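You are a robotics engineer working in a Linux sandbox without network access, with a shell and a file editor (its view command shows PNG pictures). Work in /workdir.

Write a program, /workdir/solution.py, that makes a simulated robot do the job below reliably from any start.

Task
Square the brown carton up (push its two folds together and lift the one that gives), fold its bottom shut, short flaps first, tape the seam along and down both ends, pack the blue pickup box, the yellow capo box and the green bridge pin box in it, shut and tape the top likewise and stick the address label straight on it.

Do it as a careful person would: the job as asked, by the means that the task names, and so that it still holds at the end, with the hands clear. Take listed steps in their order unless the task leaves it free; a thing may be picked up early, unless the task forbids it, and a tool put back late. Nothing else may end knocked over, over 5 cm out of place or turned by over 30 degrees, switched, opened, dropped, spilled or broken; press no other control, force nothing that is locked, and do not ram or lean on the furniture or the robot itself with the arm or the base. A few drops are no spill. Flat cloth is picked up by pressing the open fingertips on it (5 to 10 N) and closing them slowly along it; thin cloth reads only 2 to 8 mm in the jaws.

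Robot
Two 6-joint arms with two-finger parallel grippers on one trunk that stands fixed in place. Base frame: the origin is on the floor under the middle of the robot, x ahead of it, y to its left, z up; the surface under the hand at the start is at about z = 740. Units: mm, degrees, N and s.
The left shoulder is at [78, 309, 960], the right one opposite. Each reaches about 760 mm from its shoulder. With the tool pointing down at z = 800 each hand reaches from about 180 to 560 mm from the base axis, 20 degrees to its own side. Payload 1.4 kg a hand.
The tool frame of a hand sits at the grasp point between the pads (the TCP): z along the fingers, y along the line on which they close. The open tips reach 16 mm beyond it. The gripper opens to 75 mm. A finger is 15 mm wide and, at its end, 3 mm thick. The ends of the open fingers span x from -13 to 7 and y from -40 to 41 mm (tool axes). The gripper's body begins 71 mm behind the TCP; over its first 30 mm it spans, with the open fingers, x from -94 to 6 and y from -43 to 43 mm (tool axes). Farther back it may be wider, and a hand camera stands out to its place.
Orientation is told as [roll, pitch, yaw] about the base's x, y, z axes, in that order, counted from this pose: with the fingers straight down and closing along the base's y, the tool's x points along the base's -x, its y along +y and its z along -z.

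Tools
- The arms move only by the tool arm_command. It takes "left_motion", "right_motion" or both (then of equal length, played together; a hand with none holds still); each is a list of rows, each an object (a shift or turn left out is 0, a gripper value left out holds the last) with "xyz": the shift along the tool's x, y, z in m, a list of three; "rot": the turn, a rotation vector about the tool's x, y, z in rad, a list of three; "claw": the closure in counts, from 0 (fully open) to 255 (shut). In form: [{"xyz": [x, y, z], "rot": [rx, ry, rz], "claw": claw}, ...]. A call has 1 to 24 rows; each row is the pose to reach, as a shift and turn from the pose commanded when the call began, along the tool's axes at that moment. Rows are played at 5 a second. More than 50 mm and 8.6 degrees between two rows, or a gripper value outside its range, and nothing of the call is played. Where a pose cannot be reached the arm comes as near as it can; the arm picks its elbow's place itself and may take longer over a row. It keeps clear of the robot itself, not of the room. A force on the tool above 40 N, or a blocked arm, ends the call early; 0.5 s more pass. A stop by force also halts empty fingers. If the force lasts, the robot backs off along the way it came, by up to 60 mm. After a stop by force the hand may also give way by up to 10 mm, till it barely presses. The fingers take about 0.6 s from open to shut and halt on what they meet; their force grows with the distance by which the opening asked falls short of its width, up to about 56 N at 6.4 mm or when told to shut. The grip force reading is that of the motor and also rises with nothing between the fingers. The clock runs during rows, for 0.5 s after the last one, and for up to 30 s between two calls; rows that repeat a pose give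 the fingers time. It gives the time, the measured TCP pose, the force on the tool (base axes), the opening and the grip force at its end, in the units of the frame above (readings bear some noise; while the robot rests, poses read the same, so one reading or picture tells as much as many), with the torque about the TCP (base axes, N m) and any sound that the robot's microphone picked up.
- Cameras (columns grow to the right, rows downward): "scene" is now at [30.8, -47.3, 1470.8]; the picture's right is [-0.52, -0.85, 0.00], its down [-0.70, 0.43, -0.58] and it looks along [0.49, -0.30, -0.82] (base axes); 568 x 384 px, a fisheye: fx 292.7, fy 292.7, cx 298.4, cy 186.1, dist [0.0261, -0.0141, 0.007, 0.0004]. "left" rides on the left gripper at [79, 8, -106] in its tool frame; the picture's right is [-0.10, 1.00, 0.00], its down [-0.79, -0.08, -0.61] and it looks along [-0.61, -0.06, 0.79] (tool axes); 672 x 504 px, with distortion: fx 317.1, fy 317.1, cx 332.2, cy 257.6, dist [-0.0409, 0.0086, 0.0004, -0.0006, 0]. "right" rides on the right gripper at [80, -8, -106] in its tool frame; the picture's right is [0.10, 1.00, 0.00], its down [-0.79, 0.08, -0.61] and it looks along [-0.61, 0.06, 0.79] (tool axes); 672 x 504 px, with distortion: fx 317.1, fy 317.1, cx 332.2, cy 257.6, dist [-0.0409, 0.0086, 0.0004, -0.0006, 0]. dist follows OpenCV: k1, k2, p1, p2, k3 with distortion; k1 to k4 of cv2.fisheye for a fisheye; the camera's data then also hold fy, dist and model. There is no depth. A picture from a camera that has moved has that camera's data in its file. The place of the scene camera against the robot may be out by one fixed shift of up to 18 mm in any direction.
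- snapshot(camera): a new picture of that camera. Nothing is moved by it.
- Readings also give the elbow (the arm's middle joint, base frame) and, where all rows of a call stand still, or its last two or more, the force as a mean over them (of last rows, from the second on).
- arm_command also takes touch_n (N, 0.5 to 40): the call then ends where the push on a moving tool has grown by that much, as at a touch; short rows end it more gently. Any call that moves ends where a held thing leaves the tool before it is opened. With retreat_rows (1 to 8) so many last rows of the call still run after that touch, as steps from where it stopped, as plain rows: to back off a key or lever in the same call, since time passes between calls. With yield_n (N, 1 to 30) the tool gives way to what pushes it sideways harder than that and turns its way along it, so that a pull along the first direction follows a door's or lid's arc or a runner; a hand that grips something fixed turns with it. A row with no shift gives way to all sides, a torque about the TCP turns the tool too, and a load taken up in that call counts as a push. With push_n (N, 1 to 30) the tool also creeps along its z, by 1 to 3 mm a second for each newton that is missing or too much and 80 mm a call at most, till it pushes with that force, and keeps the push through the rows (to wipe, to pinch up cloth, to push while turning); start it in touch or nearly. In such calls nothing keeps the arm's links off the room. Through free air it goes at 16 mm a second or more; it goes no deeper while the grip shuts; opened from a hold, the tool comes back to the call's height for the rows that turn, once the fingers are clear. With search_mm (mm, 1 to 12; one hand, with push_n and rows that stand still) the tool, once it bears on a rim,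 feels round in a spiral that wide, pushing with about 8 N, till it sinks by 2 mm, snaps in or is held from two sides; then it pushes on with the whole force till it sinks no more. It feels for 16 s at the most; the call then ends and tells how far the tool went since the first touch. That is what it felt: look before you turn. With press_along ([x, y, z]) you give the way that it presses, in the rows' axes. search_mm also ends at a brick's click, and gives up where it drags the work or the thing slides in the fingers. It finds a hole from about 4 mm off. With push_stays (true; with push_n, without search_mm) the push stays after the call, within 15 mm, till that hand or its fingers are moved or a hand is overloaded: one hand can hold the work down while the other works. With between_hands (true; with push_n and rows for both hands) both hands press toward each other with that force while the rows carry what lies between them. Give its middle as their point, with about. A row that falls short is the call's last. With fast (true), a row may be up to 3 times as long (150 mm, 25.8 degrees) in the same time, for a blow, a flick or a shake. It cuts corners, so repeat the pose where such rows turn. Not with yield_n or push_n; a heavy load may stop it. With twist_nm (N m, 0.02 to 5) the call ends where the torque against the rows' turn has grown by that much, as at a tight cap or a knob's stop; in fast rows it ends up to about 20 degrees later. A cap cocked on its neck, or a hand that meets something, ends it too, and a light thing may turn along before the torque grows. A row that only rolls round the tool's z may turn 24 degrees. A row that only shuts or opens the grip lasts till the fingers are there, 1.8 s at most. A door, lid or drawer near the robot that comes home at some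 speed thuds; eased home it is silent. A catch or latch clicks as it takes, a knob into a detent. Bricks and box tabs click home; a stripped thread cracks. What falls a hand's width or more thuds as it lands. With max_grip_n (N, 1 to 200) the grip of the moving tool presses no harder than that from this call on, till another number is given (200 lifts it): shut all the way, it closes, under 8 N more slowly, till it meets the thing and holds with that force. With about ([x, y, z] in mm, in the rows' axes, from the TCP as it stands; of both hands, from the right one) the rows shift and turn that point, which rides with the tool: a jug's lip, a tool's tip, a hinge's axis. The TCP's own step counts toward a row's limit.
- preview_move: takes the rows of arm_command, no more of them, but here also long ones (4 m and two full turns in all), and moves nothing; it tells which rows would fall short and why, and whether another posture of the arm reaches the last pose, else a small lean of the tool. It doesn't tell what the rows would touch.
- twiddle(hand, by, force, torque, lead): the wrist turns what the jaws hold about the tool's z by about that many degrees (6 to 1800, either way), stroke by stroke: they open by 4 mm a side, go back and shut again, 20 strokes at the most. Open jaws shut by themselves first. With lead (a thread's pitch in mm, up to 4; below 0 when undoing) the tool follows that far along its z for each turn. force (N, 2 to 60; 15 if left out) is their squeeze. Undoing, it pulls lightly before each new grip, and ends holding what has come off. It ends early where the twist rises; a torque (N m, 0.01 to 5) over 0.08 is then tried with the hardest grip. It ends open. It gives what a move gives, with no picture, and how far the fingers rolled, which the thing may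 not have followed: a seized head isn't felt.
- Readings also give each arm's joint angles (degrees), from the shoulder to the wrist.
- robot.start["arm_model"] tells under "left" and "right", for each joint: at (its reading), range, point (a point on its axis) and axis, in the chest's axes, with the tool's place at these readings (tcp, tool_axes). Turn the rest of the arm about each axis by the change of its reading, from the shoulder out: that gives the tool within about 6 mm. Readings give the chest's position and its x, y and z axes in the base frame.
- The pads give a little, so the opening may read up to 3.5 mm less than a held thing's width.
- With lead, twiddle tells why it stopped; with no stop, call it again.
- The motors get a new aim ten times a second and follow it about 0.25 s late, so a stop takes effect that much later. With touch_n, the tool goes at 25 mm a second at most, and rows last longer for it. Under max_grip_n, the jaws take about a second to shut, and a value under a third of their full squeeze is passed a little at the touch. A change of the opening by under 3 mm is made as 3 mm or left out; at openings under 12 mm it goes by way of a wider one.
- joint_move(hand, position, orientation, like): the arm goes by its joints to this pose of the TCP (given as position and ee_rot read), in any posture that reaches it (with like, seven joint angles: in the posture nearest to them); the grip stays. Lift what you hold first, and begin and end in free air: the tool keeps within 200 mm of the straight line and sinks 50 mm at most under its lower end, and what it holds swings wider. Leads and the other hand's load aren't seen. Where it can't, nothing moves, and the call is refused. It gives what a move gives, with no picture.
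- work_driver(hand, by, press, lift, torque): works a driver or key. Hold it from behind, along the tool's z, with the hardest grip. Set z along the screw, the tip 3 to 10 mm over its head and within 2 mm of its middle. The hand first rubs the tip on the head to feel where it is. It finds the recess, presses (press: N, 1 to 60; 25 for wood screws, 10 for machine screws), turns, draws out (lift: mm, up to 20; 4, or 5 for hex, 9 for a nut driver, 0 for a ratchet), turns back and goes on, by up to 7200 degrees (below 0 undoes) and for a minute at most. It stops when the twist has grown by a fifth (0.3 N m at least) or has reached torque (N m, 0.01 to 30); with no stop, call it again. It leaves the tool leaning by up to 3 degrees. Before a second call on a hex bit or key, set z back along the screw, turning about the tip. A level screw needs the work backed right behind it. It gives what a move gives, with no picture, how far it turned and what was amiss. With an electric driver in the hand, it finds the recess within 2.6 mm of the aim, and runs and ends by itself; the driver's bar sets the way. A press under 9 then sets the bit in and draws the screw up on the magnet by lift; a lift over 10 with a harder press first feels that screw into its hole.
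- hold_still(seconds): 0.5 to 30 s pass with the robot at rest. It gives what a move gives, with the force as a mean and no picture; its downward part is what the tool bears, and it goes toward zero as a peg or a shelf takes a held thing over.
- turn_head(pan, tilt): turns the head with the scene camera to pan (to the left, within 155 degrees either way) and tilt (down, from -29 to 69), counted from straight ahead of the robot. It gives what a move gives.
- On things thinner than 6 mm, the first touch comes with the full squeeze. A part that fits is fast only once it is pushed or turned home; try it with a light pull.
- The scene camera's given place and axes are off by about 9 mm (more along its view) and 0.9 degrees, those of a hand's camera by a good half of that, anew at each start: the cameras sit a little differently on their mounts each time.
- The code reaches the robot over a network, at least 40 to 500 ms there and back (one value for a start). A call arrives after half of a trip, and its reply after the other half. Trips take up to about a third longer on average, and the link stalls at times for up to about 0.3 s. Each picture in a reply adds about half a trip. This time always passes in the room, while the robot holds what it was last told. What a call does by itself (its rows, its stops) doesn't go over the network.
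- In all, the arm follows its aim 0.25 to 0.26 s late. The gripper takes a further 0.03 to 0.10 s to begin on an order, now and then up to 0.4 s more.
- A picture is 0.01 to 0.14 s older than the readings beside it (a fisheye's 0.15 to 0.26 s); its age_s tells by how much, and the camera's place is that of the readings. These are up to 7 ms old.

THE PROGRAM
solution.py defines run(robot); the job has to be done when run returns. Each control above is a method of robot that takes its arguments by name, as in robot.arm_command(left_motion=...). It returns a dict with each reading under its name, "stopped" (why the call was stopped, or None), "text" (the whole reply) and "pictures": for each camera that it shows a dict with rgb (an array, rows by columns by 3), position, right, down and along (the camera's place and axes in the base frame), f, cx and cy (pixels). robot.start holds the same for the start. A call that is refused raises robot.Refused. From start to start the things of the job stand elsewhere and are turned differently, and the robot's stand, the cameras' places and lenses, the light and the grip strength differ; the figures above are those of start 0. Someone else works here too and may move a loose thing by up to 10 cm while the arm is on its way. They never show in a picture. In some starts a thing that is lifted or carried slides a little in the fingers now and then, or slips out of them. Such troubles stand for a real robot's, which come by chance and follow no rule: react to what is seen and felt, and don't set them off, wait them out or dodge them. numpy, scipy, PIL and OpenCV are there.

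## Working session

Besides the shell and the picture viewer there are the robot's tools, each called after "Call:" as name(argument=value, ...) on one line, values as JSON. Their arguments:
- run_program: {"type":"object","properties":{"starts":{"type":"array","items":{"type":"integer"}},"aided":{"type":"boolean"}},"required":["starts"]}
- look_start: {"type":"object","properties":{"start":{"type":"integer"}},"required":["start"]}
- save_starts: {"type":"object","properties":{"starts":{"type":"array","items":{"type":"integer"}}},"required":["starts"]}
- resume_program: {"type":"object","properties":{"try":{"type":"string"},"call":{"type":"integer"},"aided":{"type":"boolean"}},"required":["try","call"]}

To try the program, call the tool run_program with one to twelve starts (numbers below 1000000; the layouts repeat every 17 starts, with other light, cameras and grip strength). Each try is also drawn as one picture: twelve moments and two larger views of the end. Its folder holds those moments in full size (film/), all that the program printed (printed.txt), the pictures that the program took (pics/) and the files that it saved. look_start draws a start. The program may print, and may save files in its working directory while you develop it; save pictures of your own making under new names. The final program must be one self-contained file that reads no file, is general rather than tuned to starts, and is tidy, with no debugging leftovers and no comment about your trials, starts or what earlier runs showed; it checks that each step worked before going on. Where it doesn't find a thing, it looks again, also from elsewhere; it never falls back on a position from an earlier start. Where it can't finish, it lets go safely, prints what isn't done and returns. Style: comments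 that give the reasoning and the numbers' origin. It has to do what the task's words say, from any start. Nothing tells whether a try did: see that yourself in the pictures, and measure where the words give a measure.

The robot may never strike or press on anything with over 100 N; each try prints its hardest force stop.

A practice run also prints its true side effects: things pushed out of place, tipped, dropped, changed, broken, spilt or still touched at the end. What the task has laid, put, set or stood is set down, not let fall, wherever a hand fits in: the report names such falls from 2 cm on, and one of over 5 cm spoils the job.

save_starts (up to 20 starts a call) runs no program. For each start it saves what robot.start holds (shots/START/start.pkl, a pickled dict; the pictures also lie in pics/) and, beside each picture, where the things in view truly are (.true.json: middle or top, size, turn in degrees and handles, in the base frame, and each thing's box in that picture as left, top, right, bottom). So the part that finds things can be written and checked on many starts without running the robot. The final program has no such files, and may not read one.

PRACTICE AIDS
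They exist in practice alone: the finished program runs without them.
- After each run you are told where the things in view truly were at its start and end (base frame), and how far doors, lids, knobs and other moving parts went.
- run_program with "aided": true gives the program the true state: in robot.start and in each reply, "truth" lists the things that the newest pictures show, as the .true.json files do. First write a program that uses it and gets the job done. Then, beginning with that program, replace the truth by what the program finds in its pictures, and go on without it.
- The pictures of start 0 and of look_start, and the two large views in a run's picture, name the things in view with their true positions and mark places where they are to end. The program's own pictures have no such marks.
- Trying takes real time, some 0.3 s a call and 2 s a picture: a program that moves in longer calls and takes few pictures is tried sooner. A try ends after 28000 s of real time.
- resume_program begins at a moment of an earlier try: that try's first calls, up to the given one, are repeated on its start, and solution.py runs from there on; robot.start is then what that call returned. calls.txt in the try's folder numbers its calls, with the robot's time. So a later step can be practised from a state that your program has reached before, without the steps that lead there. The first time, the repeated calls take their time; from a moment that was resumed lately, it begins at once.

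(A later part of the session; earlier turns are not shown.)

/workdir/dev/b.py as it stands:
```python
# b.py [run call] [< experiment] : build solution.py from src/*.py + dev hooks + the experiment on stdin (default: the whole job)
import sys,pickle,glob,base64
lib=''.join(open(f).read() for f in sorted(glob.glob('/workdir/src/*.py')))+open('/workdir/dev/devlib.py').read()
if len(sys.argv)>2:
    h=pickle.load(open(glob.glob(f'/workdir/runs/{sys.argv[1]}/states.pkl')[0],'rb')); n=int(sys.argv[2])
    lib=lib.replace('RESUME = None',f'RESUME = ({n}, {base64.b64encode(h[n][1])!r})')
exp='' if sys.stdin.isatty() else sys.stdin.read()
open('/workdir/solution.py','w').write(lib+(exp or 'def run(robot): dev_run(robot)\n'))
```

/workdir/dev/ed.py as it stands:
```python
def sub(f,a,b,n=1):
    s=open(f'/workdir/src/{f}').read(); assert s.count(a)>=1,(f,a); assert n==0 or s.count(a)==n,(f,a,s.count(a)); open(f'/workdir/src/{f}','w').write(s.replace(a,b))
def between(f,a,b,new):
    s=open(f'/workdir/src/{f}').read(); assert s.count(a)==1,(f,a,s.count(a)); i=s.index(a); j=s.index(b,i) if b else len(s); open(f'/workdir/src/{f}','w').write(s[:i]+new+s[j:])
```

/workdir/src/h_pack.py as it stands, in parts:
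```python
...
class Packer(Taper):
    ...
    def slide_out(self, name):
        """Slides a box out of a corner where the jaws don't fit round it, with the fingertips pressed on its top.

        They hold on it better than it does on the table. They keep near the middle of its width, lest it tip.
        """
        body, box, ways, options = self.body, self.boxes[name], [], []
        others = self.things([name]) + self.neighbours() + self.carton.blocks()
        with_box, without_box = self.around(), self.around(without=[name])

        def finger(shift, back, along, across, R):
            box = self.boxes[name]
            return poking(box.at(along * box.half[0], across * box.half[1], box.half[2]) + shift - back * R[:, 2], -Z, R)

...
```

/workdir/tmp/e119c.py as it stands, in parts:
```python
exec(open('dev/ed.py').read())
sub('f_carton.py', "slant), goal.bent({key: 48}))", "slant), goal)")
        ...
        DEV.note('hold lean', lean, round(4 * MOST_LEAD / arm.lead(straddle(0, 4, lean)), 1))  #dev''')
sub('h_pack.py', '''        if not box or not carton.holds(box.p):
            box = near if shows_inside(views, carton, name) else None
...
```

Call:
resume_program(try="runs/123_start204", call=555, aided=true)

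```text
start 204: the program ran to its end; ended at 1451 s after 78 calls; force stops 0; side effects: none; picture: runs/130_start204/film.png
truly, at the start (base frame, mm): brown carton middle [316.0, -141.0, 742.0], turned -73.0 degrees; blue pickup box middle [301.0, 97.0, 758.0], turned 33.0 degrees; brown carton inside top [274.0, -154.0, 818.0], turned -73.0 degrees; yellow capo box middle [437.0, 114.0, 754.0], turned 108.0 degrees; green bridge pin box middle [465.0, 1.0, 753.0], turned -165.0 degrees; address label middle [571.0, 99.0, 815.0], turned -75.0 degrees; brown carton left wall middle [306.0, -107.0, 748.0], turned to 2.0 degrees (shut 90.0, open 0.0); brown carton front top flap middle [401.0, -114.0, 742.0], turned to 0.0 degrees (shut 90.0, open 0.0); brown carton back wall middle [361.0, -284.0, 751.0], turned to 178.0 degrees (shut 90.0, open 0.0); brown carton left top flap middle [387.0, -82.0, 748.0], turned to 0.0 degrees (shut 90.0, open 0.0); brown carton back top flap middle [446.0, -257.0, 751.0], turned to 0.0 degrees (shut 90.0, open 0.0); brown carton front bottom flap middle [232.0, -167.0, 742.0], turned to 0.0 degrees (shut 90.0, open 0.0); brown carton left bottom flap middle [225.0, -132.0, 748.0], turned to 0.0 degrees (shut 90.0, open 0.0); chrome dome knob middle [310.0, 240.0, 749.0], turned -90.0 degrees; new potentiometer middle [363.0, 231.0, 758.0], turned -90.0 degrees; knurled brass nut middle [256.0, 250.0, 756.0], turned -90.0 degrees
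truly, at the end (base frame, mm): brown carton middle [476.0, -200.0, 792.0], turned -80.0 degrees; blue pickup box middle [352.0, -225.0, 765.0], turned 100.0 degrees; yellow capo box middle [416.0, -215.0, 761.0], turned -80.0 degrees; green bridge pin box middle [248.0, 12.0, 753.0], turned -29.0 degrees; address label middle [571.0, 99.0, 815.0], turned -75.0 degrees; brown carton back top flap middle [326.0, -234.0, 881.0], turned to 0.4 degrees (shut 90.0, open 0.0); brown carton right top flap middle [421.0, -327.0, 877.0], turned to -0.0 degrees (shut 90.0, open 0.0); brown carton back wall middle [326.0, -234.0, 792.0], turned to 92.6 degrees (shut 90.0, open 0.0); brown carton right wall middle [420.0, -327.0, 792.0], turned to 87.4 degrees (shut 90.0, open 0.0); brown carton front top flap middle [477.0, -200.0, 881.0], turned to -2.5 degrees (shut 90.0, open 0.0); brown carton left top flap middle [381.0, -107.0, 877.0], turned to 0.0 degrees (shut 90.0, open 0.0); brown carton right bottom flap middle [412.0, -290.0, 746.0], turned to 89.8 degrees (shut 90.0, open 0.0); knurled brass nut middle [256.0, 250.0, 756.0], turned -90.0 degrees; chrome dome knob middle [310.0, 240.0, 749.0], turned -90.0 degrees; new potentiometer middle [363.0, 231.0, 758.0], turned -90.0 degrees; knurled brass nut middle [256.0, 300.0, 756.0], turned -90.0 degrees
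truly, parts that move: brown carton left wall turns from 90 (shut) to 0 (open) degrees: 2 at the start, 2 to 87.4 on the way, 87.4 at the end; brown carton front top flap turns from 90 (shut) to 0 (open) degrees: 0 at the start, -2.5 to 0 on the way, -2.5 at the end; brown carton back wall turns from 90 (shut) to 0 (open) degrees: 178 at the start, 92.6 to 178 on the way, 92.6 at the end; brown carton left top flap turns from 90 (shut) to 0 (open) degrees: 0 at the start, 0 to 0 on the way, 0 at the end; brown carton back top flap turns from 90 (shut) to 0 (open) degrees: 0 at the start, 0 to 0.4 on the way, 0.4 at the end; brown carton front bottom flap turns from 90 (shut) to 0 (open) degrees: 0 at the start, 0 to 90.1 on the way, 90.1 at the end; brown carton left bottom flap turns from 90 (shut) to 0 (open) degrees: 0 at the start, 0 to 89.8 on the way, 89.8 at the end; brown carton right wall turns from 90 (shut) to 0 (open) degrees: 87.4 at the start, 87.4 to 87.4 on the way, 87.4 at the end
```

```bash
cd /workdir; cat runs/130_start204/log.txt | cut -c1-170
```

```text
pinned left [-129.3  198.7  298.1] [0.4 0.2 0.2]
pinned right [-122.4    6.5  256.6] [-0.  -0.4  0.1]
route left 0.0 11 [13. 13.] 
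route right 0.0 12 [13 13] 
carton 0.95 [ 407.9 -220.2  792.9] 90
box yellow capo box [95. 48. 28.] [443.7 108.4 119.8   0. ] 0.14
box yellow capo box (95, 48, 28) [511.2  91.7 120.6  -1.1] 0.86
box green bridge pin box [70. 42. 26.] [254.6   8.7 150.5   0.3] 0.89
gun [ 462.6 -555.5   26.2    1.1    0.    -0. ] 0.95
label [575.6  94.1 -75.1  -0.1] 0.97
   528 watch [408 -220 793] y-80 r90 sq88 FB90 FT-4 RB90 BB90 LB90 | err [1 1 0] [0 0 0] sq0 
== 528 pack the yellow capo box #1 (8 s)
grasps []
choose reach behind the yellow capo box -2.21 [0, 5, 100, 0, 34, -90] station 0/3 room 23 q[47 72 49 27 98 -72] gap -17 to 6 [545 86 812] by [7 0 -62 0]
choose move the yellow capo box NONE
choose get at the yellow capo box 1.0 [] 
drag right [-79.9 -29.1   0. ] (0.35, 0) [ 0.5  0.1 -0.8]
route left 0.0 17 [13 13] 
route right 0.0 23 [13 13] 
box yellow capo box [95. 48. 28.] [511.9  93.3 119.8   0.7] 0.89
   532 yellow capo box  err [1 1 1]
route right 0.0 20 [13 13] 
route left 0.0 17 [13 13] 
carton 0.96 [ 406.3 -220.4  793.3] 90
box yellow capo box [95. 48. 28.] [438.   57.8 119.6  -0.4] 0.83
box green bridge pin box [70. 42. 26.] [253.6   8.8 150.2   0.1] 0.87
gun [ 459.3 -554.2   25.6    2.4    0.     0. ] 0.9
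label [574.1  92.  -75.3   0.5] 0.94
   540 watch [406 -220 793] y-80 r90 sq87 FB90 FT-4 RB90 BB90 LB90 | err [-1 0 1] [0 0 0] sq0 
== 540 pack the yellow capo box #2 (25 s)
grasps [(0.2, 'left', (-20, 0, 180)), (0.3, 'left', (-30, 0, 180))]
choose move the yellow capo box 1.0 [] 
dry left (-20, 0, 180) [335.7  -5.3 770. ]
route left 0.0 10 [13 13] 
box yellow capo box [95. 48. 28.] [438.7  58.9 119.7  -0.7] 0.87
   543 yellow capo box  err [-1 -1 -1]
seize yellow capo box 46.8 27.6
route left 0.0 9 [13 13] 
above [-0.5 -0.2  0.2]
down [-0.4 -0.8  2.9]
route left 0.0 17 [13 13] 
carton 0.95 [ 407.5 -220.1  792.9] 90
box yellow capo box [95. 48. 28.] [334.8 -10.5  59.6   0.4] 0.82
box green bridge pin box [70. 42. 26.] [253.5   8.7 150.    0.3] 0.79
gun [ 462.2 -555.3   26.6    1.6    0.    -0. ] 0.94
label [575.5  94.  -75.   -0.4] 0.93
   564 watch [408 -220 793] y-80 r90 sq88 FB90 FT-4 RB90 BB90 LB90 | err [1 1 0] [0 0 0] sq0 
== 564 pack the yellow capo box #3 (45 s)
choose pack the yellow capo box 0.19 [11, -1, 0] station 0/4 room 28 q[5 27 121 21 89 90] gap -2 to 10 [427 -331 877] by [-82 33 -82 14]
route left 0.0 17 [13 13] 
route right 0.0 18 [13 13] 
box yellow capo box [95. 48. 28.] [334.9  -8.6  59.5   0.8] 0.82
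   568 yellow capo box  err [0 1 1]
seize yellow capo box 46.8 26.6
route right 0.0 21 [13 13] 
recheck 0.78 [-0.  -1.9  0.7]
   580 close [407 -222 794] y-81 r90 sq87 FB90 FT-4 RB90 BB90 LB90 | err [1 -1 1] [0 0 0] sq0 
above [-0.1 -1.1  0.4]
down [ 0.1 -1.   2.4]
route right 0.0 26 [13 13] 
recheck 0.93 [-2.  -0.4  1. ]
   594 close [405 -222 795] y-80 r90 sq88 FB90 RB90 BB90 LB90 | err [1 -1 2] [0 0 0] sq1 
box yellow capo box [95. 48. 28.] [ 420.6 -220.2  -80.5   -2.3] 0.78
   594 yellow capo box  err [0 -1 3] in carton [-1 -34 -15] yaw 0 tilt 0 age 0
route right 0.0 10 [13 13] 
route left 0.0 17 [13 13] 
carton 0.95 [ 405.  -220.5  793.6] 90
box green bridge pin box [70. 42. 26.] [254.2   8.6 150.3   0.7] 0.91
gun [ 460.3 -554.7   26.1    2.5    0.     0. ] 0.93
label [574.4  92.2 -75.2   0.7] 0.96
   599 watch [405 -221 794] y-80 r90 sq87 FB90 FT-4 RB90 BB90 LB90 | err [0 0 1] [0 0 0] sq0 
== 599 pack the green bridge pin box #1 (76 s)
END stop
```

```bash
cd /workdir; export OMP_NUM_THREADS=1 OPENBLAS_NUM_THREADS=1
python3 - <<'E'
exec(open('dev/ed.py').read())
sub('h_pack.py','''        They hold on it better than it does on the table. They keep near the middle of its width, lest it tip.
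''','''        Within 35 degrees of upright they hold on it better than it does on the table. They keep near the middle of its width, lest it tip.
''',1)
E
grep -n "def best_of" -A14 src/*.py | cut -c1-190; grep -n "def easiest" -A28 src/*.py | cut -c1-190; awk '{ if (length($0)>150) print FILENAME": "FNR": "length($0) }' src/*.py | head -20; nproc
python3 dev/b.py < /dev/null
for s in 11 12 13 14; do (timeout 200 dev/py tmp/mc.py $s 100 > tmp/mc_$s.txt 2>&1 &) ; done; sleep 135; cat tmp/mc_1[1-4].txt | cut -c1-200
```

```text
src/c_plan.py:138:def best_of(options, what, least=-0.5):
src/c_plan.py-139-    found, answer = easiest(options)
src/c_plan.py-140-    DEV.chose(what, found, 0)  #dev
src/c_plan.py-141-    if found < least:
src/c_plan.py-142-        raise Unreachable(f"no way to {what}")
src/c_plan.py-143-    return answer
src/c_plan.py-144-
src/c_plan.py-145-
src/c_plan.py-146-def route(shape, obstacles, first, last, preferred=()):
src/c_plan.py-147-    """Rows for a free way between two poses: the first clear one of the preferred lists of stops, else the shortest one found."""
src/c_plan.py-148-    arm, chance = shape.arm, np.random.default_rng(0)
src/c_plan.py-149-    a, b = arm.joints_for(first), arm.joints_for(last)
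src/c_plan.py-150-    ends = [min(obstacles.spare(shape, pose), 14) - 1 for pose in (first, last)]
src/c_plan.py-151-
src/c_plan.py-152-    def stop(end, t, wide):
src/c_plan.py:125:def easiest(options):
src/c_plan.py-126-    """Of (cost, shape, stations, answer) options, the one whose ease less its cost is greatest: its ease and answer."""
src/c_plan.py-127-    score, best = -np.inf, (-np.inf, None)
src/c_plan.py-128-    for cost, shape, stations, answer in sorted(options, key=lambda option: option[0]):
src/c_plan.py-129-        if 1 - cost <= score:
src/c_plan.py-130-            break
src/c_plan.py-131-        found = ease(shape, stations, score + cost)
src/c_plan.py-132-        if found - cost > score:
src/c_plan.py-133-            score, best = found - cost, (found, answer)
src/c_plan.py-134-            DEV.best = shape, stations, answer  #dev
src/c_plan.py-135-    return best
src/c_plan.py-136-
src/c_plan.py-137-
src/c_plan.py-138-def best_of(options, what, least=-0.5):
src/c_plan.py-139-    found, answer = easiest(options)
src/c_plan.py-140-    DEV.chose(what, found, 0)  #dev
src/c_plan.py-141-    if found < least:
src/c_plan.py-142-        raise Unreachable(f"no way to {what}")
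src/c_plan.py-143-    return answer
src/c_plan.py-144-
src/c_plan.py-145-
src/c_plan.py-146-def route(shape, obstacles, first, last, preferred=()):
src/c_plan.py-147-    """Rows for a free way between two poses: the first clear one of the preferred lists of stops, else the shortest one found."""
src/c_plan.py-148-    arm, chance = shape.arm, np.random.default_rng(0)
src/c_plan.py-149-    a, b = arm.joints_for(first), arm.joints_for(last)
src/c_plan.py-150-    ends = [min(obstacles.spare(shape, pose), 14) - 1 for pose in (first, last)]
src/c_plan.py-151-
src/c_plan.py-152-    def stop(end, t, wide):
src/c_plan.py-153-        """A posture near one end, or on the way, and higher up."""
src/a_core.py: 310: 155
src/c_plan.py: 179: 165
src/f_carton.py: 74: 152
src/h_pack.py: 140: 153
src/h_pack.py: 262: 151
1
42 cases; layouts [0, 1, 2, 3, 4, 5, 6, 7, 8, 9, 10, 12, 15, 16]
2 ok   1 green 468 155 153 room 12 13 s pack move:1.00 pack
14 ok   5 green 519 173 98 room 42 12 s pack reach:0.19 pack move:1.00 pack
21 ok   3 blue 195 164 92 room 121 5 s pack reach:-inf move:-inf get:1.00 DRAG pack
22 ok   1 green 455 126 169 room 5 19 s pack move:1.00 pack
26 ok   9 blue 223 -68 119 room 30 9 s pack reach:-inf move:1.00 pack
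32 ok   8 green 221 -104 -78 room 72 47 s pack move:1.00 pack
samples 32
42 cases; layouts [0, 1, 2, 3, 4, 5, 6, 7, 8, 9, 10, 12, 15, 16]
7 ok   5 green 534 174 102 room 27 8 s pack reach:-1.14 move:1.00 pack
8 ok   10 green 580 3 61 room 78 20 s pack move:1.00 pack
13 ok   0 green 444 -64 25 room 5 9 s pack reach:-inf move:1.00 pack
14 ok   10 yellow 594 -6 139 room 3 11 s pack move:1.00 pack
18 ok   10 green 617 -14 83 room 51 18 s pack move:1.00 pack
19 ok   2 green 593 126 106 room 35 9 s pack move:1.00 pack
20 ok   3 blue 184 212 64 room 144 9 s pack reach:-inf move:-inf get:1.00 DRAG pack move:1.00 pack
21 ok   12 green 541 67 98 room 73 7 s pack move:1.00 pack
32 ok   2 green 630 59 145 room 30 9 s pack move:1.00 pack
samples 32
42 cases; layouts [0, 1, 2, 3, 4, 5, 6, 7, 8, 9, 10, 12, 15, 16]
6 ok   0 green 465 -70 -6 room 4 19 s pack reach:-1.33 move:1.00 pack
21 ok   8 yellow 405 -22 27 room 48 9 s pack move:1.00 pack
27 ok   3 green 471 182 129 room 38 6 s pack move:1.00 pack
29 ok   15 green 587 57 52 room 21 13 s pack move:1.00 pack
40 ok   9 blue 172 73 142 room 62 18 s pack reach:-inf move:-inf get:1.00 DRAG pack move:1.00 pack
43 ok   7 green 619 141 80 room 61 13 s pack move:1.00 pack
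46 ok   9 blue 204 -101 129 room 29 14 s pack reach:-inf move:-inf get:1.00 DRAG pack move:1.00 pack
49 ok   10 green 568 51 53 room 92 15 s pack move:1.00 pack
samples 49
42 cases; layouts [0, 1, 2, 3, 4, 5, 6, 7, 8, 9, 10, 12, 15, 16]
11 ok   0 green 553 -17 18 room 11 9 s pack move:1.00 pack
16 ok   2 green 579 130 113 room 44 9 s pack move:1.00 pack
22 ok   10 green 667 90 50 room 3 14 s pack reach:-1.07 move:0.85 pack
25 ok   8 green 198 -27 -100 room 125 37 s pack move:1.00 pack
29 ok   2 green 672 73 106 room 1 13 s pack reach:-1.78 move:-inf get:1.00 DRAG pack move:1.00 pack
32 ok   5 green 543 148 123 room 13 8 s pack reach:-2.20 move:0.85 pack
36 ok   7 green 619 -21 78 room 49 19 s pack move:1.00 pack
samples 36
```

```bash
cd /workdir; python3 dev/final.py; cp -r src bak/src_131; cp solution.py bak/solution_131.py; wc solution.py; grep -n "DEV\|#dev\|open(\|pickle" solution.py | head; diff bak/solution_121.py solution.py | head -80; python3 -c "import solution"
```

```text
3074 lines, longest 153
unused local span _roll
unused local span _along
unused local lay _dip
undefined set()
["LEG = 50.0                  # the tape runs so far down the ends, as on the leaflet: half of the wall's height", 'self.eases = {}                         # how well the carton can be taped at the places tried so far', "# By the steps' names: how often each was tried and broken off, and at which places of the carton it is hopele"]
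clashes [] ['Bench', 'Folder', 'Taper', 'Packer', 'Job']
  3074  22619 171671 solution.py
2631a2632,2668
>     def slide_out(self, name):
>         """Slides a box out of a corner where the jaws don't fit round it, with the fingertips pressed on its top.
> 
>         Within 35 degrees of upright they hold on it better than it does on the table. They keep near the middle of its width, lest it tip.
>         """
>         body, box, ways, options = self.body, self.boxes[name], [], []
>         others = self.things([name]) + self.neighbours() + self.carton.blocks()
>         with_box, without_box = self.around(), self.around(without=[name])
> 
>         def finger(shift, back, along, across, R):
>             box = self.boxes[name]
>             return poking(box.at(along * box.half[0], across * box.half[1], box.half[2]) + shift - back * R[:, 2], -Z, R)
> 
>         for heading, by in itertools.product(range(0, 360, 20), (50, 85)):
>             shift = by * rot_z(heading) @ X
>             rooms = [room_between([Block(box.p + t * shift, box.R, 2 * box.half)], others) for t in (0, 0.2, 0.5, 1)]
>             x, y, _ = box.p + shift
>             if min(rooms[1:]) > min(rooms[0], 8) and x > self.front + 55:       # nearer than 24 cm, the arms' deck is in the hand's way
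>                 ways.append((np.hypot(x - 330, y) / 150 + max(0, 240 - x) / 40 - min(rooms[-1], 50) / 50, shift))
>         ways.sort(key=lambda way: way[0])
>         for arm in body.arms:
>             shape = self.shape(arm, 0)
>             for aside, lean, spin in itertools.product((0, 30, -30, 60, -60, 90, -90), (10, 22, 34), (0, 90, -90, 180)):
>                 toward = rot_z(aside) @ (box.p - arm.base) * [1, 1, 0]
>                 R = leaning(toward, lean, toward) @ rot_z(spin)
>                 for (cost, shift), along, across in itertools.product(ways[:3], (0, 0.35, -0.35, 0.7, -0.7), (0, 0.25, -0.25)):
>                     how = (along, across, R)
>                     options.append((cost - ways[0][0] + lean / 200 + abs(along) / 3 + abs(across), shape,
>                                     [(finger(NONE, 0, *how), with_box), (finger(NONE, 35, *how), with_box),
>                                      (finger(shift, 0, *how), without_box), (finger(shift, 35, *how), without_box)], (arm, shift, how)))
>         arm, shift, how = best_of(options, "get at the " + name)
>         self.approach(lambda: {arm: finger(NONE, 35, *how)}, {arm: 0}, functools.partial(self.recheck_box, name))
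>         push = -7 * Z + 2.5 * unit(shift)       # card slides on the table at 0.35 of the load
>         body.move({arm: [finger(NONE, 0, *how), finger(NONE, 0, *how).pushing(-7 * Z), finger(shift, 0, *how).pushing(push)]}, speed=30)
>         body.move({arm: [finger(shift, back, *how) for back in (0, 35)]}, speed=40)
>         self.boxes[name].p += shift
> 
2663c2700,2703
<         arm, how, put = best_of(options, "move the " + name)
---
>         found, best = easiest(options)
>         if found < -0.5:
>             return self.slide_out(name)
>         arm, how, put = best
```

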